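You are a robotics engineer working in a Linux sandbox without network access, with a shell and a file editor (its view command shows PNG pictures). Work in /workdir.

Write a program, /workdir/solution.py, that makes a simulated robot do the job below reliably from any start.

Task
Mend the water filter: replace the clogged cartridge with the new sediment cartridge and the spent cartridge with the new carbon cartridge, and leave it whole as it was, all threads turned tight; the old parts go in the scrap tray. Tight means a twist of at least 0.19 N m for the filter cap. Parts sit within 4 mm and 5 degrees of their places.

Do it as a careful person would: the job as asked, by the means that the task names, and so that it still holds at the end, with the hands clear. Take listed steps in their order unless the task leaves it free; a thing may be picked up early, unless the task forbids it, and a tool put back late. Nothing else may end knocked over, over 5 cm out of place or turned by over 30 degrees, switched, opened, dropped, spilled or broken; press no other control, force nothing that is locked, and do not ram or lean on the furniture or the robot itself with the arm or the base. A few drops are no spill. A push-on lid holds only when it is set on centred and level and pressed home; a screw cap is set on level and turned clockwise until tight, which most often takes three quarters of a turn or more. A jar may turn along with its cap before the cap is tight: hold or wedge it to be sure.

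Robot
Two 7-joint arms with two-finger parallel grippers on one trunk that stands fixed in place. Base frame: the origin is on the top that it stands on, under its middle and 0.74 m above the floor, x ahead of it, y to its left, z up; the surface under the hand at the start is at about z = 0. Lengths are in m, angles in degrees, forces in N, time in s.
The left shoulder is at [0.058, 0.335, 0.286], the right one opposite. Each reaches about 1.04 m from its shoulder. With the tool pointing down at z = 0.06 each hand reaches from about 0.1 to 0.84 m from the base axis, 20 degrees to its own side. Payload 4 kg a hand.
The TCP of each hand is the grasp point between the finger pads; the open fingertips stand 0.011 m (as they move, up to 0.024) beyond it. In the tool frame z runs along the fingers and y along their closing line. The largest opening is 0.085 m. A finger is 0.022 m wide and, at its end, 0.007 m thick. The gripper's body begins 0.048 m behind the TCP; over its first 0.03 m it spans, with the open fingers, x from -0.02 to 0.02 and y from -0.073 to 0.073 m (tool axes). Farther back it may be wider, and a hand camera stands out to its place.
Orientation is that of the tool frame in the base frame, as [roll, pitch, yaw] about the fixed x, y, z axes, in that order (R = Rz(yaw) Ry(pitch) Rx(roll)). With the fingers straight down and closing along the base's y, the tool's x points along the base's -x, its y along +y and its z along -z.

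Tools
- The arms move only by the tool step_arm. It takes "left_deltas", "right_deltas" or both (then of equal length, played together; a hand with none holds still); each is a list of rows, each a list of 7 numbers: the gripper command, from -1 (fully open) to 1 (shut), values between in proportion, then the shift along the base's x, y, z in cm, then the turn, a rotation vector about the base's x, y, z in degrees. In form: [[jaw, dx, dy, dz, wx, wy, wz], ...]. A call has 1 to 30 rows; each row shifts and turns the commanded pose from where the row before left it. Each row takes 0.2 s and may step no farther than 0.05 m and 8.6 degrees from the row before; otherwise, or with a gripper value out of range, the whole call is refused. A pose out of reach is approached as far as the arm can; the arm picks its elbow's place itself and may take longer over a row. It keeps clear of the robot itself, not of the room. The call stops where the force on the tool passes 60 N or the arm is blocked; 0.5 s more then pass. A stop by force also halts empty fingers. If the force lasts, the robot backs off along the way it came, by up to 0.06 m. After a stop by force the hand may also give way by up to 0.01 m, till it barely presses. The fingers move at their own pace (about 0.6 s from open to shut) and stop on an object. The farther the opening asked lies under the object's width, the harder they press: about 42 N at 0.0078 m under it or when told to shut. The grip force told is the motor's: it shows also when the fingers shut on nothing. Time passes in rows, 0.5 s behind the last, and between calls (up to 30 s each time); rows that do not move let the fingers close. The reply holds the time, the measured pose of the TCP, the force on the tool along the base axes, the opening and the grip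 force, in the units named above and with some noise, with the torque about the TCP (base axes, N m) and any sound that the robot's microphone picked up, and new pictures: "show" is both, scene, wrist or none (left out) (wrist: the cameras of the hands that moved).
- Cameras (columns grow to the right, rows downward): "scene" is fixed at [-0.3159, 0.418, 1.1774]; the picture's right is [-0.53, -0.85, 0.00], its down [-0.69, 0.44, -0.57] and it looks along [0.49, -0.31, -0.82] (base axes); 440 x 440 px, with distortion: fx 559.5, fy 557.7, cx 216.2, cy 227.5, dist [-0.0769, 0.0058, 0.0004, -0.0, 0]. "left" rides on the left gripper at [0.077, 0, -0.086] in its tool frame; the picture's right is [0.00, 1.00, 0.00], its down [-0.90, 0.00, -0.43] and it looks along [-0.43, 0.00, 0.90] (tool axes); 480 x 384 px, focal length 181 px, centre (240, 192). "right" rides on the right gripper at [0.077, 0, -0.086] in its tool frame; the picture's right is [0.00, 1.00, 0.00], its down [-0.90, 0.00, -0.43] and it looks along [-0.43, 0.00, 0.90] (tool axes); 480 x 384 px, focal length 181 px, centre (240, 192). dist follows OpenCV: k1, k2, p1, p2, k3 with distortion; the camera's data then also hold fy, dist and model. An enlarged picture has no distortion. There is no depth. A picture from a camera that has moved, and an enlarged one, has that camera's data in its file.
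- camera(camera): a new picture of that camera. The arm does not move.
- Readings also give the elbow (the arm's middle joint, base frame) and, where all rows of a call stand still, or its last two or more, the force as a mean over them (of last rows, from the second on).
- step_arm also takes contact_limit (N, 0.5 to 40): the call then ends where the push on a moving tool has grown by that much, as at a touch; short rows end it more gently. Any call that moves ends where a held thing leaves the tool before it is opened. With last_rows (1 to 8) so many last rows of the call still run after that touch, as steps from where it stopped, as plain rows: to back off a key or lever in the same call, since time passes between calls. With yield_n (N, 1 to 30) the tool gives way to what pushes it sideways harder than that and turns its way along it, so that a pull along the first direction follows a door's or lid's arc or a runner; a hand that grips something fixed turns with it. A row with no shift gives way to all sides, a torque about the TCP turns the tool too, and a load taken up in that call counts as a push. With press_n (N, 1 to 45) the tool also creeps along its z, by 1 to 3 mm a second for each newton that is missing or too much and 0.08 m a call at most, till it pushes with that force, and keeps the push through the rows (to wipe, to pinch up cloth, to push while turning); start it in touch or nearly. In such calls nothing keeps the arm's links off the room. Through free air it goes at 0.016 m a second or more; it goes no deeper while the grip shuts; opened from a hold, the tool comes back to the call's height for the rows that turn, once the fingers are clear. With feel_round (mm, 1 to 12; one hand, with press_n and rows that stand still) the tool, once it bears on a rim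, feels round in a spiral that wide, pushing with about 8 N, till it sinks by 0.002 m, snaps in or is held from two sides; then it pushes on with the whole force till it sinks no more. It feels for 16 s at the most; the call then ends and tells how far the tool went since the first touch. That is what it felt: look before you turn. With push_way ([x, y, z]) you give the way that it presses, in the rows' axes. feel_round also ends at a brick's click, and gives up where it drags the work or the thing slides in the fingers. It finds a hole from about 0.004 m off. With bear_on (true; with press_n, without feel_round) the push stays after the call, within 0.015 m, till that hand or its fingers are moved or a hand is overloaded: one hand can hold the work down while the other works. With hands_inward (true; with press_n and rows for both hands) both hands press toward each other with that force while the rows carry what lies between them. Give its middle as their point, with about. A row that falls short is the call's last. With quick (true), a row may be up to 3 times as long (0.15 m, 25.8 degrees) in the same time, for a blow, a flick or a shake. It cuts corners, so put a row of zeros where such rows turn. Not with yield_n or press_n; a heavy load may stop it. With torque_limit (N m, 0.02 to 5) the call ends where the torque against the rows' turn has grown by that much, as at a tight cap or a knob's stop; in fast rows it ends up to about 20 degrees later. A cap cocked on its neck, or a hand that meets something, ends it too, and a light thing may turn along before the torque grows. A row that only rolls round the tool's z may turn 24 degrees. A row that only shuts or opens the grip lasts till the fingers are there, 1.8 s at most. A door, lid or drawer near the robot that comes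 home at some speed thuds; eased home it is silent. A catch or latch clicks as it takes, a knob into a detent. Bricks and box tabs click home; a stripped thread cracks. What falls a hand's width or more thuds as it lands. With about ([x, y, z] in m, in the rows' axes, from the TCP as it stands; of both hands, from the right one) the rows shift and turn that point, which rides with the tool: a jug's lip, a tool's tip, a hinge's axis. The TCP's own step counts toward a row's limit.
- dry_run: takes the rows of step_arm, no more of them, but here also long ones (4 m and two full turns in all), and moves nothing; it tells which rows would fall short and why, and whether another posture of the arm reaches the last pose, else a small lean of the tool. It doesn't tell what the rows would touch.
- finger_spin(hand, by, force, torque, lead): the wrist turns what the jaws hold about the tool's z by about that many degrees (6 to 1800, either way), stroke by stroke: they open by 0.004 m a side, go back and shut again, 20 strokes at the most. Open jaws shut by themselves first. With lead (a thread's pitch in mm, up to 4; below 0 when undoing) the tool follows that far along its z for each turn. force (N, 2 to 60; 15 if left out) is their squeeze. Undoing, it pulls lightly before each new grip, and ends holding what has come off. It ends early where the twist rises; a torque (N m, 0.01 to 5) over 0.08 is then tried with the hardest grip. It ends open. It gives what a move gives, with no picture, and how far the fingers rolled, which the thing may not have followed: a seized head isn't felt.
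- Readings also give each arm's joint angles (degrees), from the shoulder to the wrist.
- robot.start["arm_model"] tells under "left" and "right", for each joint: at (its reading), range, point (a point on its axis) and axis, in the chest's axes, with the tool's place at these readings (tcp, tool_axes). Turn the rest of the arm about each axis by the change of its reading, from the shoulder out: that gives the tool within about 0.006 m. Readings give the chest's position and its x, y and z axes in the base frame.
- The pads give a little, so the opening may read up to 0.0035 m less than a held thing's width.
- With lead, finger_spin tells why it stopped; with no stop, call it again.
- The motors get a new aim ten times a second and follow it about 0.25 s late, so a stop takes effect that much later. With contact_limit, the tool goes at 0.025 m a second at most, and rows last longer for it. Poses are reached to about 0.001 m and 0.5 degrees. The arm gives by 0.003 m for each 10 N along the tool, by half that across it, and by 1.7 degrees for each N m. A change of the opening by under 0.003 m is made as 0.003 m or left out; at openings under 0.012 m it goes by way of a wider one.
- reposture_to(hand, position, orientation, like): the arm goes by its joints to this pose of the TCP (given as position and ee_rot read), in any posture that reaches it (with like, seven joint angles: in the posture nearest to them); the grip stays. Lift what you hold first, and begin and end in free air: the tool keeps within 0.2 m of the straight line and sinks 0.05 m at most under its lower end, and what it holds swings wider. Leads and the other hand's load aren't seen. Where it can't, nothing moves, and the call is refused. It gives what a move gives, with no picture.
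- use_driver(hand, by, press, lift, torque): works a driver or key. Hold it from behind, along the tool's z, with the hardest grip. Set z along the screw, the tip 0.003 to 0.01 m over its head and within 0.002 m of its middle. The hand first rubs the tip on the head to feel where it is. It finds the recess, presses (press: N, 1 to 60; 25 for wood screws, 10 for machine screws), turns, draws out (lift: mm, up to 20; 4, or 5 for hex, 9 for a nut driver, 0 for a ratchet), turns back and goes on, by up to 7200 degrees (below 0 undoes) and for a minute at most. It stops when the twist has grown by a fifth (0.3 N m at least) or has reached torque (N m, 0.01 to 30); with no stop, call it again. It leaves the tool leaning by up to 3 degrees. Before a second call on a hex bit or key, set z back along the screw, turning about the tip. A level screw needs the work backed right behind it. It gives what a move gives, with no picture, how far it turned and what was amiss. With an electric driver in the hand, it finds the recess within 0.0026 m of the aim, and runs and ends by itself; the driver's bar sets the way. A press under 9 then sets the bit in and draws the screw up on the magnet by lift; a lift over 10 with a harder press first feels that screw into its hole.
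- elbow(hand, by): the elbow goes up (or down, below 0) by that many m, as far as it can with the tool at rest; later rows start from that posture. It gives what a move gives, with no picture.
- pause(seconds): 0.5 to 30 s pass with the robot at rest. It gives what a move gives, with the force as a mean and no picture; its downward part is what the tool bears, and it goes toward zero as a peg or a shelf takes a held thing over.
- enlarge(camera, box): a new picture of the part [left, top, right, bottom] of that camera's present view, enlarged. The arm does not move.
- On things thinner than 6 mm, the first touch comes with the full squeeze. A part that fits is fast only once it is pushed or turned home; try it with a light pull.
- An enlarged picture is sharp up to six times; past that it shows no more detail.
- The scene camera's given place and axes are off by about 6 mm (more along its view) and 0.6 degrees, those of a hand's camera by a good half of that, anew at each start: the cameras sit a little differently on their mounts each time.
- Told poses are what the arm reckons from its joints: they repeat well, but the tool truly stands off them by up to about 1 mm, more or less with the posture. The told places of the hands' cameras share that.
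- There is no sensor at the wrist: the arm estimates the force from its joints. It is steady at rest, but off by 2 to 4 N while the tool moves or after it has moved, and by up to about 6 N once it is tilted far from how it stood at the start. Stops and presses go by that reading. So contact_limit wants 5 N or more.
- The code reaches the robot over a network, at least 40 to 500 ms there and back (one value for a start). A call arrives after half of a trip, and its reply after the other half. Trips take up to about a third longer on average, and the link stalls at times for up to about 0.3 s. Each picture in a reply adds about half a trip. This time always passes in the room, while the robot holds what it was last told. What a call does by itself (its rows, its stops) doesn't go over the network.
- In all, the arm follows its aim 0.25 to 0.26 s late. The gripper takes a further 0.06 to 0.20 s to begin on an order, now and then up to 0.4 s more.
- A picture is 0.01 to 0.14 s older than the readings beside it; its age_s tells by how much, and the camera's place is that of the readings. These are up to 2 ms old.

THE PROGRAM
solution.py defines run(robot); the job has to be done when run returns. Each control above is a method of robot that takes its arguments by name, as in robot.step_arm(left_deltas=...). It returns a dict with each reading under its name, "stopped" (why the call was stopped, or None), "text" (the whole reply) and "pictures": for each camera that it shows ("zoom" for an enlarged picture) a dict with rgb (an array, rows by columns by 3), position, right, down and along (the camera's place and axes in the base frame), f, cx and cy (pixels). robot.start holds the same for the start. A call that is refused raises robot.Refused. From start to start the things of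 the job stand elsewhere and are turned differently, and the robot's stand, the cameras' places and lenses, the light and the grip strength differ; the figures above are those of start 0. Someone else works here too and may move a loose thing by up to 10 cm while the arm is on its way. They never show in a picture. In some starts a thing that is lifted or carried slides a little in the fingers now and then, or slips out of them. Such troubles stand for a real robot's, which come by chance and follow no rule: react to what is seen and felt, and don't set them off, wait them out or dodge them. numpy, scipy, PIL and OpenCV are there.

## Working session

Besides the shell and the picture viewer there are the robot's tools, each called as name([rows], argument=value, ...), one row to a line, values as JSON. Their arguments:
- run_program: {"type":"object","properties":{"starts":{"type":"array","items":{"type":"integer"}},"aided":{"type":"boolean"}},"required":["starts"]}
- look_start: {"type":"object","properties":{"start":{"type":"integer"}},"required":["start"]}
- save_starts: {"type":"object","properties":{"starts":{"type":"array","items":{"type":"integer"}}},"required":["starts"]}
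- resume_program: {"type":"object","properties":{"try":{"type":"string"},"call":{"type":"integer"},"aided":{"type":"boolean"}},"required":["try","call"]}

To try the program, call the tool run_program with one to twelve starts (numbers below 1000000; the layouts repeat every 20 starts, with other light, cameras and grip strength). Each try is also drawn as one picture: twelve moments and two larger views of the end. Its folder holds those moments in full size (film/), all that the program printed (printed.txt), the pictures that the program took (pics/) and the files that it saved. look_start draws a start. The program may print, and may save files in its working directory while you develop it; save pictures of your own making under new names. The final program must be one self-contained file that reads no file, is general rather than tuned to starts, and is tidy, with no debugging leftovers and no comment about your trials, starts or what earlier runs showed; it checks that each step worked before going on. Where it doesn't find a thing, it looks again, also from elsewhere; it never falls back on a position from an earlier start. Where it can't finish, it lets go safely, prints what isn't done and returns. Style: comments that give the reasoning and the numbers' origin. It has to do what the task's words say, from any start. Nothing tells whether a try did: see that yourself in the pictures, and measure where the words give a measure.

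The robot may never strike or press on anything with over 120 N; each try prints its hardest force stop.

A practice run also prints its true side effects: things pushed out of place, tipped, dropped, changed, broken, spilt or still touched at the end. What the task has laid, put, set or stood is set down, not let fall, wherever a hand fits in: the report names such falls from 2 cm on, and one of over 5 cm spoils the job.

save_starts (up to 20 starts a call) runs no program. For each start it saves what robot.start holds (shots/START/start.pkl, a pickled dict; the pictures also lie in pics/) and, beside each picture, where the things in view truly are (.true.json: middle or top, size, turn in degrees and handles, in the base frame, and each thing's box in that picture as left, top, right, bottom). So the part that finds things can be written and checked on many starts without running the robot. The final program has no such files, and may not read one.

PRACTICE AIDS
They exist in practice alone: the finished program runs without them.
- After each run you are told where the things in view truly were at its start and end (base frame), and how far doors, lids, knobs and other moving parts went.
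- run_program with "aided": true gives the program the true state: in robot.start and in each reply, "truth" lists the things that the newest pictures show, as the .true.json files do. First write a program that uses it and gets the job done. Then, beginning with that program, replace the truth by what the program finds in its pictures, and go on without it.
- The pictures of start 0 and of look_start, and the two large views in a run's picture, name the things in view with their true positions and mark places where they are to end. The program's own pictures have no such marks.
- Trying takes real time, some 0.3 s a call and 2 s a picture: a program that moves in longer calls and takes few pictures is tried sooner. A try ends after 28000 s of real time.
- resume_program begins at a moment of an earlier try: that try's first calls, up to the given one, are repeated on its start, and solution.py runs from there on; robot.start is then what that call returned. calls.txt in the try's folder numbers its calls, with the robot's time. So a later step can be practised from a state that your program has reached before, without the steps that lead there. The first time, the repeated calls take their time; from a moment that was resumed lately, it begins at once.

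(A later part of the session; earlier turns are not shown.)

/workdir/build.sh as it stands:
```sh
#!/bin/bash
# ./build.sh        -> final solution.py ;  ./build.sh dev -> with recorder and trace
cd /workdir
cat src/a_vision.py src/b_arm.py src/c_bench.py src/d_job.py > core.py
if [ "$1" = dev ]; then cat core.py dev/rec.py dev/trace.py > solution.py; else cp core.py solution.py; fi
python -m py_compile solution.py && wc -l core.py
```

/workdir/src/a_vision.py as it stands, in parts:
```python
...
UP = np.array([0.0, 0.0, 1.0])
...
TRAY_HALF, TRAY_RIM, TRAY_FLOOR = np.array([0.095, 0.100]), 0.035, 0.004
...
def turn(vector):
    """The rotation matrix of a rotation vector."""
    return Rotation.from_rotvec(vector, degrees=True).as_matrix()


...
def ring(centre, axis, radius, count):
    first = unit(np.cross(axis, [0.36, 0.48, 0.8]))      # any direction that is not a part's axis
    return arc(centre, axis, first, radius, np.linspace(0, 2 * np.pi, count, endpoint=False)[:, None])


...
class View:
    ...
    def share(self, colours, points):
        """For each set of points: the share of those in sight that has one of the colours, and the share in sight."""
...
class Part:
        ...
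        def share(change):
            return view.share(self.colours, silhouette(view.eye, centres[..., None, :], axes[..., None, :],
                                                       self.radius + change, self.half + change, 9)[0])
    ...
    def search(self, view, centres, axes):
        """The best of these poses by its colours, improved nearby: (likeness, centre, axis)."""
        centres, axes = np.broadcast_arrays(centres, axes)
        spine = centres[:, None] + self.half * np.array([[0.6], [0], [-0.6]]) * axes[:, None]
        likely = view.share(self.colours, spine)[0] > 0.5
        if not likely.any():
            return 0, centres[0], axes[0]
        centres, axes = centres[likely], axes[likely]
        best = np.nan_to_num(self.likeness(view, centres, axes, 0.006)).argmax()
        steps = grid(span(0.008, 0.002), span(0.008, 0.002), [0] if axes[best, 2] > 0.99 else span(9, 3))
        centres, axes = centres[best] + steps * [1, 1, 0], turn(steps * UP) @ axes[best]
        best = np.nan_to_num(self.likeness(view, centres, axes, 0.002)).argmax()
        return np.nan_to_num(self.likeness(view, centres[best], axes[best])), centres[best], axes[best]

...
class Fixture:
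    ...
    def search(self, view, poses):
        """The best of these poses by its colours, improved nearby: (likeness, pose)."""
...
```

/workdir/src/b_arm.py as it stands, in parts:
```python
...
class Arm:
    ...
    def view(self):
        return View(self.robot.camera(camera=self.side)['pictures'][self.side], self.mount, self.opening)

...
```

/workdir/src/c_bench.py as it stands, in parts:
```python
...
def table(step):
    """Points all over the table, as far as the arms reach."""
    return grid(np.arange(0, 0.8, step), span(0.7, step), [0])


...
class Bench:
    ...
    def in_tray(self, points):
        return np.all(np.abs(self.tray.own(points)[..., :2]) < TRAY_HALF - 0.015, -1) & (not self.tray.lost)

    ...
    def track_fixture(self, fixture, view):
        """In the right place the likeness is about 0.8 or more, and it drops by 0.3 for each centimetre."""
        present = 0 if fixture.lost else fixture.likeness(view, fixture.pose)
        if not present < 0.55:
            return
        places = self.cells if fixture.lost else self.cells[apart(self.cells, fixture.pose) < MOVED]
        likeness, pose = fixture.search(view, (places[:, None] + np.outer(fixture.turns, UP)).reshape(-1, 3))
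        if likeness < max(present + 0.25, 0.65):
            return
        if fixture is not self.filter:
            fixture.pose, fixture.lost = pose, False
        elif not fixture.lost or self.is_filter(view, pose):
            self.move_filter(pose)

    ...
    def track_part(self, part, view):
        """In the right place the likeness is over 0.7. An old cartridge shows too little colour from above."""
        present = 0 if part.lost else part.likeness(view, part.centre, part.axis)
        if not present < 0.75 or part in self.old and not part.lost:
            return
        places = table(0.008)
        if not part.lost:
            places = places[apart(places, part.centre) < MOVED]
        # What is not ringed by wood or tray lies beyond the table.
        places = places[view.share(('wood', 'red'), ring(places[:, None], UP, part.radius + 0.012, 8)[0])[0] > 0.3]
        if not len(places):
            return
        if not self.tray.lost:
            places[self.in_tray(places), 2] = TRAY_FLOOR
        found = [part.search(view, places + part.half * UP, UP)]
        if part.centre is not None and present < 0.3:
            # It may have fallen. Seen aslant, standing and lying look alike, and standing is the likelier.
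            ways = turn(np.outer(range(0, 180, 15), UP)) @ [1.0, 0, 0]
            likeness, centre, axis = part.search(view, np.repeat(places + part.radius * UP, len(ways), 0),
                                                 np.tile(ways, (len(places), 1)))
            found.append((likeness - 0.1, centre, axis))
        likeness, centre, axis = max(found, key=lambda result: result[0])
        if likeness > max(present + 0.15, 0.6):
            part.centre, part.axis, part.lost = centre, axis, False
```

```bash
cd /workdir && python - <<'E'
p='src/c_bench.py'; s=open(p).read()
s=s.replace('''        if not present < 0.55:
            return
''','''        gain = 0.25 if fixture is self.filter else 0.1      # the filter's place is measured better by its housings
        if not present < 1 - gain:
            return
''').replace("max(present + 0.25, 0.65)","max(present + gain, 0.65)")
a=s.index('        # What is not ringed'); b=s.index("        likeness, centre, axis = max(found")
s=s[:a]+'''        if not self.tray.lost:
            places[self.in_tray(places), 2] = TRAY_FLOOR
        # What is not ringed by wood or tray is beyond the table. Of that ring it hides up to a third by itself if
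        # it stands, and two thirds if it lies.
        ringed = view.share(('wood', 'red'), ring(places[:, None], UP, part.radius + 0.012, 12)[0])[0]
        found = [part.search(view, places[ringed > 0.6] + part.half * UP, UP)]
        if part.centre is not None and present < 0.3:
            # It may have fallen. Seen aslant, standing and lying look alike, and standing is the likelier.
            ways = turn(np.outer(range(0, 180, 15), UP)) @ [1.0, 0, 0]
            centres = np.repeat(places[ringed > 0.3] + part.radius * UP, len(ways), 0)
            likeness, centre, axis = part.search(view, centres, np.resize(ways, centres.shape))
            found.append((likeness - 0.1, centre, axis))
'''+s[b:]
open(p,'w').write(s)
p='src/a_vision.py'; s=open(p).read()
s=s.replace("            return 0, centres[0], axes[0]\n","            return 0, self.centre, self.axis\n")
open(p,'w').write(s)
E
./build.sh dev && python dev/o2.py | cut -c1-48
```

```text
1321 core.py
 0 edge 0.68 f -- t -- l 10 s -- c -- | se l t  
 1 edge 0.78 f 12 t  6 l  5 s  7 c 16 | se l t  
 2 edge 0.72 f 10 t  2 l  4 s  4 c  5 | se l t  
 3 edge 0.72 f 10 t  9 l  5 s 11 c  7 | se l t  
 4 edge 0.66 f  3 t  5 l  5 s  4 c  7 | se l t  
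 5 edge 0.68 f -- t -- l 10 s -- c -- | se l t  
 6 edge 0.72 f  7 t 10 l 10 s  9 c -- | se l t  
 7 edge 0.78 f  7 t  1 l  1 s  4 c  4 | se l t  
 8 edge 0.78 f  4 t  2 l 12 s  5 c  3 | se l t  
 9 edge 0.70 f  4 t  3 l  2 s  1 c  6 | se l t  
10 edge 0.78 f  4 t  1 l  2 s -- c -- | se r t  
11 edge 0.78 f  2 t  4 l  5 s  3 c  8 | se l t  
12 edge 0.74 f -- t  4 l  5 s -- c -- | se l t  
13 edge 0.76 f 12 t  1 l  1 s 11 c  3 | se l t  
14 edge 0.72 f  3 t  3 l  2 s  2 c -- | se l t  
15 edge 0.72 f  5 t 11 l  4 s  1 c  6 | se l t  
16 edge 0.74 f  9 t  6 l  5 s -- c  6 | se l t  
17 edge 0.72 f  7 t  4 l  7 s -- c -- | se l t  
18 edge 0.66 f 11 t  9 l  6 s -- c 17 | se l t  
19 edge 0.76 f  5 t  2 l 14 s  6 c  5 | se l t  
```

run_program(starts=[0,12,4], aided=true)

```text
start 0: the program ran to its end; ended at 461 s after 318 calls; force stops 0; side effects: none; picture: runs/013_start0/film.png
truly, at the start (base frame, m): sediment cartridge middle [0.251, 0.265, 0.063], turned 91.0 degrees; carbon cartridge middle [0.332, 0.221, 0.063], turned 120.0 degrees; filter cap middle [0.255, 0.058, 0.146], turned -90.0 degrees; filter cap middle [0.255, -0.058, 0.146], turned -90.0 degrees; clogged cartridge middle [0.255, 0.058, 0.101], turned -90.0 degrees; spent cartridge middle [0.255, -0.058, 0.101], turned -90.0 degrees; scrap tray top [0.245, -0.29, 0.004], turned -90.0 degrees; leaflet middle [0.545, 0.035, 0.133], turned -85.0 degrees; water filter middle [0.283, 0.009, 0.068], turned -90.0 degrees; scrap tray middle [0.245, -0.29, 0.018], turned -90.0 degrees
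truly, at the end (base frame, m): sediment cartridge middle [0.251, 0.265, 0.063], turned 91.0 degrees; carbon cartridge middle [0.332, 0.221, 0.063], turned 120.0 degrees; filter cap middle [0.381, 0.32, 0.023], turned -131.0 degrees; filter cap middle [0.099, 0.14, 0.023], turned -132.0 degrees; clogged cartridge middle [0.293, -0.294, 0.067], turned -144.0 degrees; spent cartridge middle [0.439, -0.28, 0.063], turned -137.0 degrees; scrap tray top [0.245, -0.29, 0.004], turned -90.0 degrees
 272.1 #163 Trying to scrap the spent cartridge: there is no place for the spent cartridge.
 301.7 #187 Trying to scrap the spent cartridge: there is no place for the spent cartridge.
 325.1 #207 Trying to scrap the spent cartridge: there is no place for the spent cartridge.
 349.2 #227 Trying to scrap the spent cartridge: there is no place for the spent cartridge.
 372.8 #247 Trying to scrap the spent cartridge: there is no place for the spent cartridge.
 396.9 #267 Trying to scrap the spent cartridge: there is no place for the spent cartridge.
 420.8 #287 Trying to scrap the spent cartridge: there is no place for the spent cartridge.
 443.6 #306 Trying to scrap the spent cartridge: there is no place for the spent cartridge.
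Not done: scrap the spent cartridge, put in the sediment cartridge, put in the carbon cartridge, screw on the first cap, screw on the second cap, check the scrap tray, take the hands away.
end  460.5 #318

start 12: the program ran to its end; ended at 728 s after 368 calls; force stops 0; side effects: none; picture: runs/013_start12/film.png
truly, at the start (base frame, m): sediment cartridge middle [0.087, 0.223, 0.063], turned -79.0 degrees; carbon cartridge middle [0.352, 0.245, 0.063], turned 42.0 degrees; filter cap middle [0.305, 0.108, 0.146], turned -90.0 degrees; filter cap middle [0.305, -0.008, 0.146], turned -90.0 degrees; clogged cartridge middle [0.305, 0.108, 0.101], turned -90.0 degrees; spent cartridge middle [0.305, -0.008, 0.101], turned -90.0 degrees; scrap tray top [0.295, -0.24, 0.004], turned -90.0 degrees; leaflet middle [0.562, 0.109, 0.133], turned -100.0 degrees; water filter middle [0.333, 0.059, 0.068], turned -90.0 degrees; scrap tray middle [0.295, -0.24, 0.018], turned -90.0 degrees
truly, at the end (base frame, m): sediment cartridge middle [0.304, 0.11, 0.101], turned -45.0 degrees; carbon cartridge middle [0.304, -0.006, 0.101], turned 4.0 degrees; filter cap middle [0.304, 0.108, 0.146], turned 178.0 degrees; filter cap middle [0.304, -0.008, 0.146], turned -178.0 degrees; clogged cartridge middle [0.293, -0.287, 0.067], turned -139.0 degrees; spent cartridge middle [0.294, -0.196, 0.067], turned -92.0 degrees; scrap tray top [0.295, -0.24, 0.004], turned -90.0 degrees
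 356.3 #190 Trying to put in the sediment cartridge: the left arm has no free way.
The filter is mended.
end  727.9 #368

start 4: the program ran to its end; ended at 665 s after 412 calls; force stops 0; side effects: none; picture: runs/013_start4/film.png
truly, at the start (base frame, m): sediment cartridge middle [0.137, 0.199, 0.063], turned 95.0 degrees; carbon cartridge middle [0.139, 0.006, 0.063], turned 102.0 degrees; filter cap middle [0.255, 0.008, 0.146], turned -90.0 degrees; filter cap middle [0.255, -0.108, 0.146], turned -90.0 degrees; clogged cartridge middle [0.255, 0.008, 0.101], turned -90.0 degrees; spent cartridge middle [0.255, -0.108, 0.101], turned -90.0 degrees; scrap tray top [0.245, -0.34, 0.004], turned -90.0 degrees; leaflet middle [0.517, -0.089, 0.133], turned -92.0 degrees; scrap tray middle [0.245, -0.34, 0.018], turned -90.0 degrees; water filter middle [0.283, -0.041, 0.068], turned -90.0 degrees
truly, at the end (base frame, m): sediment cartridge middle [0.137, 0.199, 0.063], turned 95.0 degrees; carbon cartridge middle [0.139, 0.006, 0.063], turned 102.0 degrees; filter cap middle [0.341, 0.16, 0.023], turned -155.0 degrees; filter cap middle [0.021, 0.162, 0.023], turned -98.0 degrees; clogged cartridge middle [0.198, -0.614, 0.02], turned 150.0 degrees; spent cartridge middle [0.256, -0.108, 0.101], turned -90.0 degrees; scrap tray top [0.245, -0.34, 0.004], turned -90.0 degrees; scrap tray middle [0.245, -0.34, 0.018], turned -90.0 degrees
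 335.4 #188 Trying to scrap the clogged cartridge: the clogged cartridge cannot be brought to its place.
 421.4 #252 Trying to scrap the clogged cartridge: the clogged cartridge cannot be brought to its place.
 506.9 #317 Trying to scrap the clogged cartridge: the clogged cartridge cannot be brought to its place.
 552.8 #351 Trying to scrap the clogged cartridge: the clogged cartridge slipped out of the fingers.
 657.3 #406 Trying to scrap the clogged cartridge: no hand can get at the clogged cartridge.
 659.0 #407 Trying to scrap the clogged cartridge: no hand can get at the clogged cartridge.
 659.9 #408 Trying to scrap the clogged cartridge: no hand can get at the clogged cartridge.
 660.8 #409 Trying to scrap the clogged cartridge: no hand can get at the clogged cartridge.
Not done: scrap the clogged cartridge, scrap the spent cartridge, put in the sediment cartridge, put in the carbon cartridge, screw on the first cap, screw on the second cap, check the scrap tray, take the hands away.
end  665.0 #412
```

```bash
cd /workdir && grep -v "step_arm\|fit  " runs/013_start12/trace.txt | grep -v " park \| hover\| reach_for\|sight l\|sight r.*[a-z]$" | cut -c1-200 | head -150; grep "\-> fit" runs/013_start12/trace.txt | awk '{printf "%s ",$6}'
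```

```text
   0.0 #0 ===== find the things
   0.0 #0   TRACK leaflet None -> [ 0.5598  0.1214 -9.5   ]  cpu 0.3
   0.0 #0   TRACK leaflet [ 0.5598  0.1214 -9.5   ] -> [ 0.5674  0.1099 -9.0952]  cpu 0.2
   0.0 #0   TRACK tray None -> [ 0.2943 -0.2442 -0.5152]  cpu 0.2
   0.0 #0 look_round 
   9.7 #3      elbow r [0.3, -0.5799, 0.3795] [-179.9, -0.1, -45.5] F [-0.2, -0.8, -0.4] Tz 0.16 op 0.0851 [-15, 4, 34, 90, -2, 87, 4]  
  16.7 #6   TRACK filter None -> [ 0.301   0.052  -0.6667]  cpu 0.2
  16.7 #6   TRACK sediment cartridge None -> [0.084  0.2233 0.0625] (array([0., 0., 1.]), 'err [-3.0, 0.3, -0.5] tilt 0') cpu 0.2
  16.7 #6   TRACK carbon cartridge None -> [0.348  0.2474 0.0625] (array([0., 0., 1.]), 'err [-4.0, 2.4, -0.5] tilt 0') cpu 0.2
  16.7 #6 ===== calibrate the right camera
  16.7 #6 calibrate right
  22.0 #8      elbow l [0.2996, 0.5796, 0.3798] [180.0, 0.2, 45.1] F [1.6, -1.0, 0.2] Tz 0.08 op 0.0851 [18, 8, 74, 90, -8, 88, 12]  
  29.4 #11   TRACK filter [ 0.301   0.052  -0.6667] -> [0.3185 0.0415 0.    ]  cpu 0.1
  29.4 #11   TRACK tray [ 0.2943 -0.2442 -0.5152] -> [ 0.302  -0.2505  1.4286]  cpu 0.1
  29.4 #11   TRACK carbon cartridge [0.348  0.2474 0.0625] -> [0.354  0.2414 0.0625] (array([0., 0., 1.]), 'err [2.0, -3.6, -0.5] tilt 0') cpu 0.1
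  37.0 #15   TRACK filter [ 0.3139  0.0453 -4.8483] -> [0.3015 0.046  1.    ]  cpu 0.1
  45.2 #21   -> calibrate right [-0.2795 -4.9976  2.0489  0.1707  0.1485  0.0752]
  45.2 #21 ===== calibrate the left camera
  45.2 #21 calibrate left
  54.5 #24      elbow r [0.2992, -0.5792, 0.3802] [179.8, 0.2, -45.4] F [-1.0, -0.3, -1.0] Tz 0.01 op 0.0851 [-1, 5, 50, 90, -3, 88, 6]  
  76.2 #38   -> calibrate left [-1.2451 -0.1498 -0.9604 -0.0469 -0.0557 -0.0057]
  76.2 #38 ===== take off the first cap
  76.2 #38 unscrew first cap
 133.2 #63 set_down left  
 133.2 #63 carry left 
 141.8 #68 check_grip left 
 141.8 #68   -> check_grip left  [0.9, 0.0, 7.7] [-0.0035  0.     -1.    ] err [-0.1, -0.5, -1.8] tilt 0
 141.8 #68 lower left  
 149.2 #70   -> lower left   -1.9
 149.2 #70 release left 
 152.8 #74 ===== take off the second cap
 152.8 #74 unscrew second cap
 164.0 #77      elbow l [0.3002, 0.5795, 0.38] [179.9, 0.0, 45.4] F [0.5, 0.4, 0.5] Tz -0.04 op 0.0848 [10, 6, 63, 90, -5, 88, 8]  
 170.4 #81   -> sight right second cap [304.4, -8.4, 146.0] z 146.0 err [-0.6, -0.4, 0.0] tilt 0
 176.8 #86   -> sight right second cap [304.2, -8.8, 146.0] z 146.1 err [-0.8, -0.8, 0.0] tilt 0
 224.5 #103 set_down right  
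 224.5 #103 carry right 
 231.4 #108 check_grip right 
 231.4 #108   -> check_grip right  [-0.2, -0.0, 6.3] [ 0.0017  0.     -1.    ] err [-0.3, 0.6, 0.2] tilt 0
 231.4 #108 lower right  
 239.0 #110   -> lower right   0.1
 239.0 #110 release right 
 242.3 #114   -> sight right second cap [139.6, 79.1, 23.0] z 22.7 err [-0.4, 0.1, 0.0] tilt 0
 242.3 #114 ===== tell the old cartridges apart
 242.3 #114 tell_apart 
 248.2 #119   -> sight right clogged cartridge [304.3, 108.1, 100.5] z 100.5 err [0.3, 0.1, -0.5] tilt 0
 253.9 #125   -> sight right spent cartridge [305.0, -8.0, 100.5] z 100.7 err [-0.0, 0.0, -0.5] tilt 0
 253.9 #126 ===== scrap the clogged cartridge
 253.9 #126 pick clogged cartridge 
 259.7 #131   -> sight right clogged cartridge [304.2, 107.9, 100.5] z 100.7 err [0.2, -0.1, -0.5] tilt 0
 264.9 #135   -> sight right clogged cartridge [304.6, 107.9, 100.5] z 100.5 err [0.6, -0.1, -0.5] tilt 0
 273.0 #139 set_down right  
 273.0 #139 carry right 
 280.4 #143   TRACK tray [ 0.302  -0.2505  1.4286] -> [ 0.294  -0.2412 -0.2963]  cpu 0.1
 280.4 #143 carry right 
 282.2 #146 check_grip right 
 282.2 #146   -> check_grip right  [0.5, 0.0, 60.8] [ 0. -0. -1.] err [0.5, -0.2, 0.2] tilt 0
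 282.2 #146 lower right  
 289.4 #148   -> lower right   -0.1
 289.4 #148 release right 
 292.6 #152   -> sight right clogged cartridge [293.5, -286.8, 66.5] z 66.9 err [0.5, 0.2, -0.5] tilt 0
 292.6 #152 ===== scrap the spent cartridge
 292.6 #152 pick spent cartridge 
 299.4 #157   -> sight right spent cartridge [305.1, -8.2, 100.5] z 100.4 err [0.1, -0.2, -0.5] tilt 0
 304.5 #161   -> sight right spent cartridge [305.4, -8.3, 100.5] z 100.6 err [0.4, -0.3, -0.5] tilt 0
 312.9 #165 set_down right  
 312.9 #165 carry right 
 318.0 #170 check_grip right 
 318.0 #170   -> check_grip right  [-0.3, 0.0, 60.3] [ 0. -0. -1.] err [0.2, 0.5, -0.2] tilt 0
 318.0 #170 lower right  
 325.3 #172   -> lower right   0.0
 325.3 #172 release right 
 328.5 #176   -> sight right spent cartridge [294.5, -196.1, 66.5] z 66.9 err [0.5, -0.1, -0.5] tilt 0
 328.5 #176 ===== put in the sediment cartridge
 328.5 #176 seat sediment cartridge 
 328.5 #176 pick sediment cartridge 
 337.0 #179      elbow r [0.3, -0.5801, 0.3798] [179.9, -0.1, -45.3] F [-1.2, 0.1, -1.6] Tz -0.14 op 0.0851 [-47, 4, -1, 88, 0, 87, 1]  
 356.3 #190 carry left 
 356.3 #190 !!!!! TROUBLE the left arm has no free way
 356.3 #190 back_off 
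 356.3 #190 set_down left  
 356.3 #190 carry left 
 358.1 #193 check_grip left 
 358.1 #193   -> check_grip left  [30.5, -0.0, 52.9] [-0.5   -0.    -0.866] err [-0.4, 0.3, -0.3] tilt 0
 358.1 #193 lower left  
 365.2 #195   -> lower left   -0.0
 365.2 #195 release left 
 368.4 #199 seat sediment cartridge 
 368.4 #199 pick sediment cartridge 
 385.5 #210 carry left 
 390.8 #215 check_grip left 
 390.8 #215   -> check_grip left  [20.9, -0.0, 56.4] [-0.3404 -0.     -0.9403] err [0.2, 0.0, -0.1] tilt 0
 390.8 #215 sight_mouth left  
 390.8 #215   -> sight_mouth left   [303.6, 108.6, 0.0]
 390.8 #215 lower left  
 400.9 #218   -> lower left   0.1
 400.9 #218 release left  
 404.1 #222 ===== put in the carbon cartridge
 404.1 #222 seat carbon cartridge 
 404.1 #222 pick carbon cartridge 
 422.9 #235 carry left 
 428.8 #240 check_grip left 
 428.8 #240   -> check_grip left  [0.2, -0.0, 60.7] [ 0.  0. -1.] err [-0.5, 0.2, 0.0] tilt 0
 428.8 #240 sight_mouth left  
 428.8 #240   -> sight_mouth left   [304.5, -7.4, 0.0]
 428.8 #240 lower left  
 437.8 #242   -> lower left   -0.1
 437.8 #242 release left  
 441.0 #246 ===== screw on the first cap
 441.0 #246 seat first cap 
 441.0 #246 pick first cap 
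 460.0 #258 carry left 
 465.8 #263 check_grip left 
 465.8 #263   -> check_grip left  [0.2, -0.0, 5.7] [ 0.0017  0.     -1.    ] err [-0.2, 0.1, -0.2] tilt 0
 465.8 #263 sight_mouth left  
 465.8 #263   -> sight_mouth left   [303.7, 108.0, 0.0]
 465.8 #263 lower left  
 474.6 #266   -> lower left   0.8
 474.6 #266 release left  
 477.4 #270 screw_down first cap
 564.9 #295      finger_spin l [0.3043, 0.1074, 0.1526] [179.9, 0.0, -82.6] F [2.4, 1.0, 0.1] Tz 0.04 op 0.0723 [76, 18, 42, 122, -17, 46, 60] the twist at the wrist rose to the torque asked for {'fin
 567.9 #299 ===== screw on the second cap
 567.9 #299 seat second cap 
 567.9 #299 pick second cap 
 588.8 #312 carry left 
 594.1 #317 check_grip left 
 594.1 #317   -> check_grip left  [1.1, 0.0, 6.4] [-0.1754  0.     -0.9845] err [-0.4, 0.2, -0.0] tilt 0
 594.1 #317 sight_mouth left  
 594.1 #317   -> sight_mouth left   [303.9, -6.9, 0.0]
 594.1 #317 lower left  
 603.1 #320   -> lower left   0.3
 603.1 #320 release left  
 606.1 #324 screw_down second cap
 615.9 #327      elbow l [0.2998, 0.5803, 0.3799] [180.0, 0.0, 45.1] F [1.9, -0.1, 0.9] Tz 0.06 op 0.0851 [11, 6, 66, 90, -6, 88, 9]  
 625.9 #332   -> sight right second cap [304.2, -7.8, 155.0] z 154.6 err [0.2, 0.2, 0.0] tilt 0
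 631.2 #336   -> sight right second cap [304.2, -8.1, 155.0] z 154.9 err [0.2, -0.1, 0.0] tilt 0
 703.9 #351      finger_spin r [0.3044, -0.0078, 0.1517] [180.0, -0.1, 12.1] F [-1.6, -1.0, 0.3] Tz -0.06 op 0.0723 [20, 32, -47, 107, 29, 54, -68] the twist at the wrist rose to the torque asked for 
 706.7 #355   -> sight right second cap [304.5, -8.2, 146.0] z 146.0 err [0.5, -0.2, 0.0] tilt 0
 706.7 #355 ===== check the scrap tray
 713.6 #360   -> sight right clogged cartridge [293.6, -286.6, 66.5] z 66.8 err [0.6, 0.4, -0.5] tilt 0
 719.5 #365   -> sight right spent cartridge [294.3, -196.0, 66.5] z 66.8 err [0.3, -0.0, -0.5] tilt 0
 719.5 #365 ===== take the hands away
 727.9 #368      elbow r [0.2999, -0.5801, 0.3793] [180.0, 0.2, -45.3] F [0.2, 0.4, -0.4] Tz -0.09 op 0.0851 [-71, 6, -28, 88, 3, 87, -2]  
0.89 0.94 0.93 0.89 0.95 0.85 0.87 0.92 1.00 0.85 0.92 0.96 0.80 0.85 0.95 0.95 0.92 0.94 0.92 0.83 0.95 0.95 1.00 0.88 0.87 0.81 0.95 0.84 0.85 0.83 0.89 0.56 0.86 0.87 0.88 0.92 0.54 0.96 0.86 0.97 1.00 0.68 0.87 0.84 0.89 0.94 0.87 0.85 0.95 0.66 0.89 0.86 0.91 0.93 0.81 0.85 
```

View /workdir/runs/013_start4/film.png

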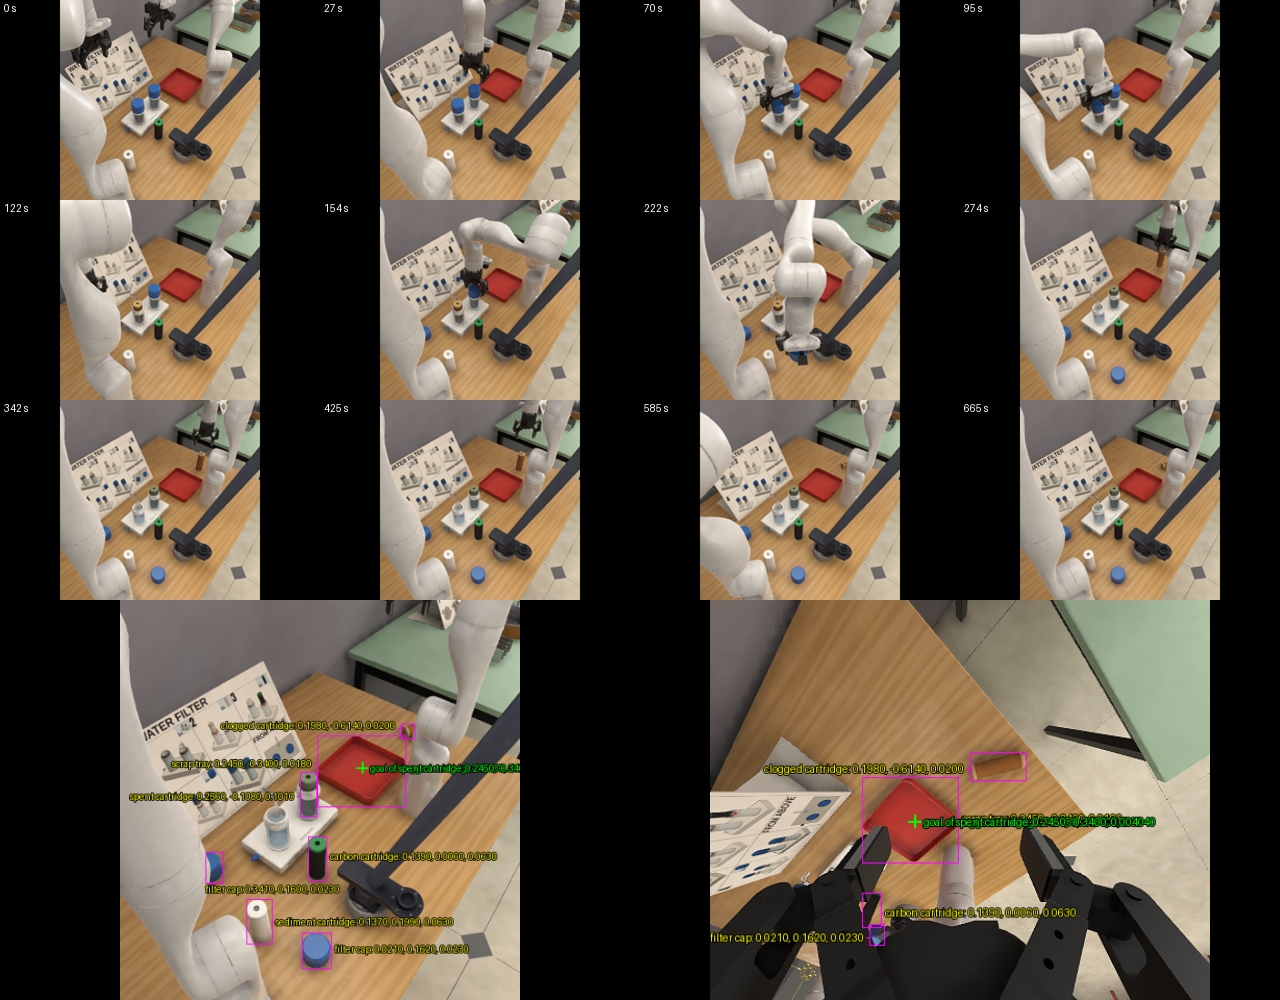

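```bash
cd /workdir && grep -n -B12 -A42 "slipped" runs/013_start4/trace.txt | cut -c1-250; grep -h "check_grip.*err" runs/013_start4/trace.txt runs/013_start0/trace.txt | cut -c1-150
```

```text
547- 541.6 #342      step_arm r [0.24, -0.5394, 0.1897] [-179.9, 0.2, -48.1] F [0.9, 0.5, -0.5] Tz -0.1 op 0.0851 [-89, 9, -44, 124, 8, 50, -7]  
548- 541.6 #342 sight right clogged cartridge
549- 541.6 #344   -> fit      q 0.74 [240.1, -540.0, 62.3] [0. 0. 1.]
550- 541.6 #344   -> sight right clogged cartridge [240.1, -540.0, 62.5] z 62.3 err [1.1, 1.0, -0.5] tilt 0
551- 544.1 #345      step_arm r [0.2407, -0.539, 0.1676] [-179.9, 0.2, -48.2] F [0.2, 1.6, -1.5] Tz -0.01 op 0.0851 [-86, 12, -42, 127, 11, 45, -11]  
552- 546.7 #346      step_arm r [0.2398, -0.5397, 0.1228] [-179.9, 0.2, -48.2] F [-0.2, 0.5, 1.1] Tz -0.05 op 0.0851 [-81, 19, -39, 131, 20, 36, -20]  
553- 546.7 #346 sight right clogged cartridge
554- 546.7 #348   -> fit      q 0.75 [239.4, -540.0, 62.2] [0. 0. 1.]
555- 546.7 #348   -> sight right clogged cartridge [239.4, -540.0, 62.5] z 62.2 err [0.4, 1.0, -0.5] tilt 0
556- 549.0 #349      step_arm r [0.2397, -0.5398, 0.123] [-179.9, 0.2, -48.2] F [0.0, 0.8, 1.0] Tz -0.05 op 0.0851 [-81, 18, -39, 131, 20, 36, -20]  
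557- 551.1 #350      step_arm r [0.239, -0.54, 0.123] [-179.9, 0.2, -48.2] F [0.4, 0.8, 0.2] Tz -0.15 op 0.0385 [-82, 18, -39, 131, 20, 36, -20]  
558- 552.8 #351      step_arm r [0.239, -0.5392, 0.2396] [-180.0, 0.1, -48.5] F [-0.1, 0.5, -0.8] Tz -0.04 op 0.0123 [-92, 2, -43, 118, 2, 60, 0] stopped in row 5 (right hand): the held thing left the tool; the commanded pose is now the measured one 
559: 552.8 #351 !!!!! TROUBLE the clogged cartridge slipped out of the fingers
560- 552.8 #351 back_off 
561- 554.3 #352      step_arm r [0.2391, -0.5391, 0.2395] [-179.9, 0.1, -48.4] F [0.2, 0.6, -0.8] Tz -0.01 op 0.0851 [-92, 2, -43, 118, 2, 60, 0]  
562- 555.5 #353      step_arm r [0.2391, -0.5391, 0.2395] [-179.9, 0.1, -48.4] F [0.3, 0.4, -0.7] Tz -0.02 op 0.0851 [-92, 2, -43, 118, 2, 60, 0]  
563- 555.5 #353 look_round  
564- 555.5 #353 park left
565- 557.4 #354      step_arm r [0.239, -0.5387, 0.38] [-179.9, 0.1, -48.4] F [1.9, -0.7, -1.2] Tz -0.1 op 0.0851 [-92, -6, -37, 97, -3, 88, 7]  
566- 559.0 #355      step_arm r [0.2394, -0.5397, 0.3807] [-179.9, 0.2, -70.1] F [1.4, 0.4, -1.9] Tz -0.07 op 0.0851 [-97, -6, -42, 97, -4, 88, -14]  
567- 559.0 #356   TRACK tray [ 0.2404 -0.3412  0.8235] -> [ 0.2517 -0.3392 -1.    ]  cpu 0.2
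568- 559.0 #356 park right
569- 561.4 #357      step_arm r [0.3001, -0.58, 0.3803] [-179.9, 0.0, -45.2] F [0.3, -0.9, 0.2] Tz -0.2 op 0.0851 [-88, 8, -48, 87, 6, 87, -5]  
570- 562.4 #358      elbow r [0.3, -0.58, 0.3803] [-179.9, -0.1, -45.4] F [0.0, -0.9, 0.0] Tz -0.18 op 0.0851 [-88, 8, -48, 87, 6, 87, -5]  
571- 566.4 #359      step_arm l [0.2796, 0.1497, 0.3801] [179.9, 0.2, -70.0] F [-0.4, 0.4, -0.3] Tz 0.1 op 0.0851 [71, -5, 29, 98, 3, 87, 27]  
572- 566.4 #360 park left
573- 571.0 #361      step_arm l [0.2999, 0.5799, 0.3798] [179.8, -0.2, 45.5] F [-0.1, -0.8, 1.3] Tz -0.22 op 0.0851 [19, 8, 76, 90, -8, 88, 12]  
574- 572.0 #362      elbow l [0.3002, 0.5795, 0.3798] [179.8, -0.2, 45.4] F [-0.2, -0.9, 1.4] Tz -0.24 op 0.0851 [19, 8, 76, 90, -8, 88, 12]  
575- 575.4 #363      step_arm r [0.2797, -0.1494, 0.3798] [179.9, -0.1, -69.8] F [2.1, -0.7, 0.7] Tz -0.09 op 0.0851 [-49, -14, -69, 96, -13, 90, -89]  
576- 575.4 #364   TRACK leaflet [ 0.5193 -0.1037 -2.6667] -> [ 0.5169 -0.0885 -2.2301]  cpu 0.1
577- 575.4 #364 park right
578- 579.5 #365      step_arm r [0.2992, -0.5798, 0.3795] [179.8, 0.0, -45.3] F [0.6, 1.3, -1.2] Tz -0.04 op 0.0851 [-86, 8, -46, 88, 6, 87, -5]  
579- 580.6 #366      elbow r [0.2995, -0.5795, 0.3796] [179.8, 0.0, -45.4] F [0.8, 1.2, -1.1] Tz -0.01 op 0.0851 [-86, 8, -46, 88, 6, 87, -5]  
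580- 584.6 #367      step_arm l [0.3501, 0.4202, 0.3801] [-179.9, 0.2, -70.0] F [0.4, -0.4, -0.7] Tz -0.23 op 0.0851 [42, -5, 55, 96, 4, 87, 83]  
581- 584.6 #368 park left
582- 589.2 #369      step_arm l [0.3, 0.5803, 0.3799] [-180.0, 0.2, 45.4] F [0.4, -0.3, -0.7] Tz 0.11 op 0.0851 [19, 9, 77, 90, -9, 88, 13]  
583- 590.2 #370      elbow l [0.3001, 0.5802, 0.3799] [-180.0, 0.2, 45.3] F [0.3, -0.3, -0.6] Tz 0.11 op 0.0851 [19, 9, 77, 90, -9, 88, 13]  
584- 591.4 #371      step_arm r [0.2997, -0.58, 0.3805] [179.8, 0.0, -45.4] F [1.1, 0.4, -0.3] Tz -0.12 op 0.0851 [-86, 8, -46, 87, 6, 88, -5]  
585- 593.2 #372      step_arm r [0.3499, -0.42, 0.3802] [-179.8, -0.1, -70.1] F [0.7, -0.4, -2.3] Tz 0.02 op 0.0851 [-60, -1, -42, 94, -1, 87, -51]  
586- 593.2 #373 park right
587- 595.8 #374      step_arm r [0.2994, -0.5807, 0.3802] [-179.8, 0.2, -45.2] F [1.7, 1.1, -1.1] Tz -0.09 op 0.0851 [-87, 8, -46, 87, 6, 88, -5]  
588- 596.9 #375      elbow r [0.2996, -0.5804, 0.3803] [-179.9, 0.2, -45.3] F [1.8, 1.2, -1.0] Tz -0.09 op 0.0851 [-87, 8, -46, 87, 6, 88, -5]  
589- 600.8 #376      step_arm l [0.5003, 0.2001, 0.3793] [-179.7, 0.2, -69.9] F [0.1, 0.6, -0.3] Tz -0.12 op 0.0851 [41, 22, 40, 70, -14, 93, 66]  
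590- 600.8 #377 park left
591- 605.4 #378      step_arm l [0.2994, 0.5798, 0.3799] [-179.9, 0.1, 45.4] F [0.0, 0.8, 0.3] Tz 0.0 op 0.0851 [19, 8, 77, 90, -8, 88, 12]  
592- 606.4 #379      elbow l [0.2999, 0.5796, 0.3799] [-179.8, 0.1, 45.3] F [0.1, 0.9, 0.3] Tz -0.01 op 0.0851 [19, 8, 77, 90, -8, 88, 12]  
593- 609.8 #380      step_arm r [0.5009, -0.1996, 0.3804] [-180.0, 0.0, -69.8] F [0.1, 1.6, -1.2] Tz -0.14 op 0.0851 [-10, 26, -47, 67, 19, 94, -102]  
594- 609.8 #381   TRACK leaflet [ 0.5169 -0.0885 -2.2301] -> [ 0.5145 -0.0852 -1.4545]  cpu 0.2
595- 609.8 #381   TRACK tray [ 0.2517 -0.3392 -1.    ] -> [ 0.2457 -0.338  -0.6667]  cpu 0.2
596- 609.8 #381 park right
597- 613.8 #382      step_arm r [0.3004, -0.5803, 0.3806] [180.0, -0.3, -45.4] F [2.5, 0.8, -0.9] Tz -0.08 op 0.0851 [-88, 8, -48, 87, 6, 87, -5]  
598- 614.9 #383      elbow r [0.3009, -0.5802, 0.3805] [180.0, -0.2, -45.4] F [2.1, 1.0, -1.0] Tz -0.12 op 0.0851 [-88, 8, -48, 87, 6, 87, -5]  
599- 619.1 #384      step_arm l [0.1789, 0.0002, 0.3801] [-180.0, 0.1, -70.0] F [-0.3, -0.2, -0.4] Tz -0.1 op 0.0851 [86, 5, 18, 88, -2, 87, 2]  
600- 619.1 #385 park left
601- 623.8 #386      step_arm l [0.2999, 0.5801, 0.3799] [179.9, 0.0, 45.6] F [0.5, 0.0, -0.5] Tz -0.15 op 0.0851 [19, 8, 77, 90, -8, 88, 12]  
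 123.3 #62   -> check_grip left  [1.3, 0.0, 7.2] [-0.0087  0.     -1.    ] err [-0.4, -1.0, -0.8] tilt 0
 218.7 #104   -> check_grip right  [0.6, -0.0, 5.8] [-0.0087  0.     -1.    ] err [-0.5, -1.0, -1.2] tilt 0
 269.0 #140   -> check_grip right  [-1.9, -0.0, 66.2] [-0. -0. -1.] err [0.6, 2.1, -1.5] tilt 1
 297.0 #161   -> check_grip right  [0.3, 0.0, 59.9] [-0.0017  0.     -1.    ] err [0.8, 0.3, -0.1] tilt 1
 325.3 #182   -> check_grip right  [0.3, 0.0, 60.5] [-0.0017  0.     -1.    ] err [0.2, 0.7, 0.2] tilt 0
 354.8 #204   -> check_grip right  [0.9, -0.0, 60.5] [-0.0035  0.     -1.    ] err [0.6, 0.2, -0.6] tilt 0
 383.1 #225   -> check_grip right  [0.4, -0.0, 60.2] [-0.0035 -0.     -1.    ] err [0.3, 1.0, 0.2] tilt 0
 411.2 #246   -> check_grip right  [0.5, 0.0, 60.7] [-0.0035  0.     -1.    ] err [0.0, 0.4, 0.0] tilt 0
 440.6 #268   -> check_grip right  [0.5, -0.0, 60.2] [-0.0052  0.     -1.    ] err [0.6, 0.6, 0.2] tilt 0
 468.8 #289   -> check_grip right  [-1.0, -0.0, 67.5] [-0.0017  0.     -1.    ] err [-0.5, 2.4, -1.9] tilt 0
 498.4 #311   -> check_grip right  [0.3, -0.0, 60.5] [-0.0035  0.     -1.    ] err [0.4, 1.0, -0.7] tilt 0
 526.1 #333   -> check_grip right  [0.5, 0.0, 60.7] [-0.0017 -0.     -1.    ] err [0.8, 0.9, -0.2] tilt 0
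 130.3 #70   -> check_grip left  [1.1, 0.0, 6.8] [-0.0035 -0.     -1.    ] err [-1.7, -0.4, -0.5] tilt 0
 206.4 #109   -> check_grip right  [0.5, -0.0, 6.0] [-0.0052  0.     -1.    ] err [-0.1, 0.9, -0.0] tilt 1
 247.6 #145   -> check_grip right  [0.2, 0.0, 60.6] [ 0. -0. -1.] err [0.9, 0.3, -0.6] tilt 0
 279.3 #170   -> check_grip right  [0.2, 0.0, 60.4] [-0.0035 -0.     -1.    ] err [0.6, -0.2, -0.1] tilt 0
 302.8 #190   -> check_grip right  [0.7, 0.0, 60.5] [-0.0052 -0.     -1.    ] err [0.9, -0.2, 0.3] tilt 0
 326.2 #210   -> check_grip right  [0.3, 0.0, 60.5] [ 0. -0. -1.] err [0.4, -0.1, 0.2] tilt 0
 350.3 #230   -> check_grip right  [0.0, 0.0, 60.9] [-0.0017  0.     -1.    ] err [0.2, 0.4, -0.3] tilt 0
 373.9 #250   -> check_grip right  [0.3, 0.0, 60.9] [-0.0017 -0.     -1.    ] err [0.8, 0.2, 0.1] tilt 0
 397.9 #270   -> check_grip right  [0.0, 0.0, 60.3] [-0.0035 -0.     -1.    ] err [0.3, 0.0, 0.0] tilt 0
 420.8 #289   -> check_grip right  [0.1, 0.0, 60.8] [-0.0017 -0.     -1.    ] err [0.5, 0.5, 0.5] tilt 0
 444.8 #309   -> check_grip right  [-0.3, 0.0, 60.5] [-0.0017 -0.     -1.    ] err [0.8, 0.4, -0.4] tilt 0
```

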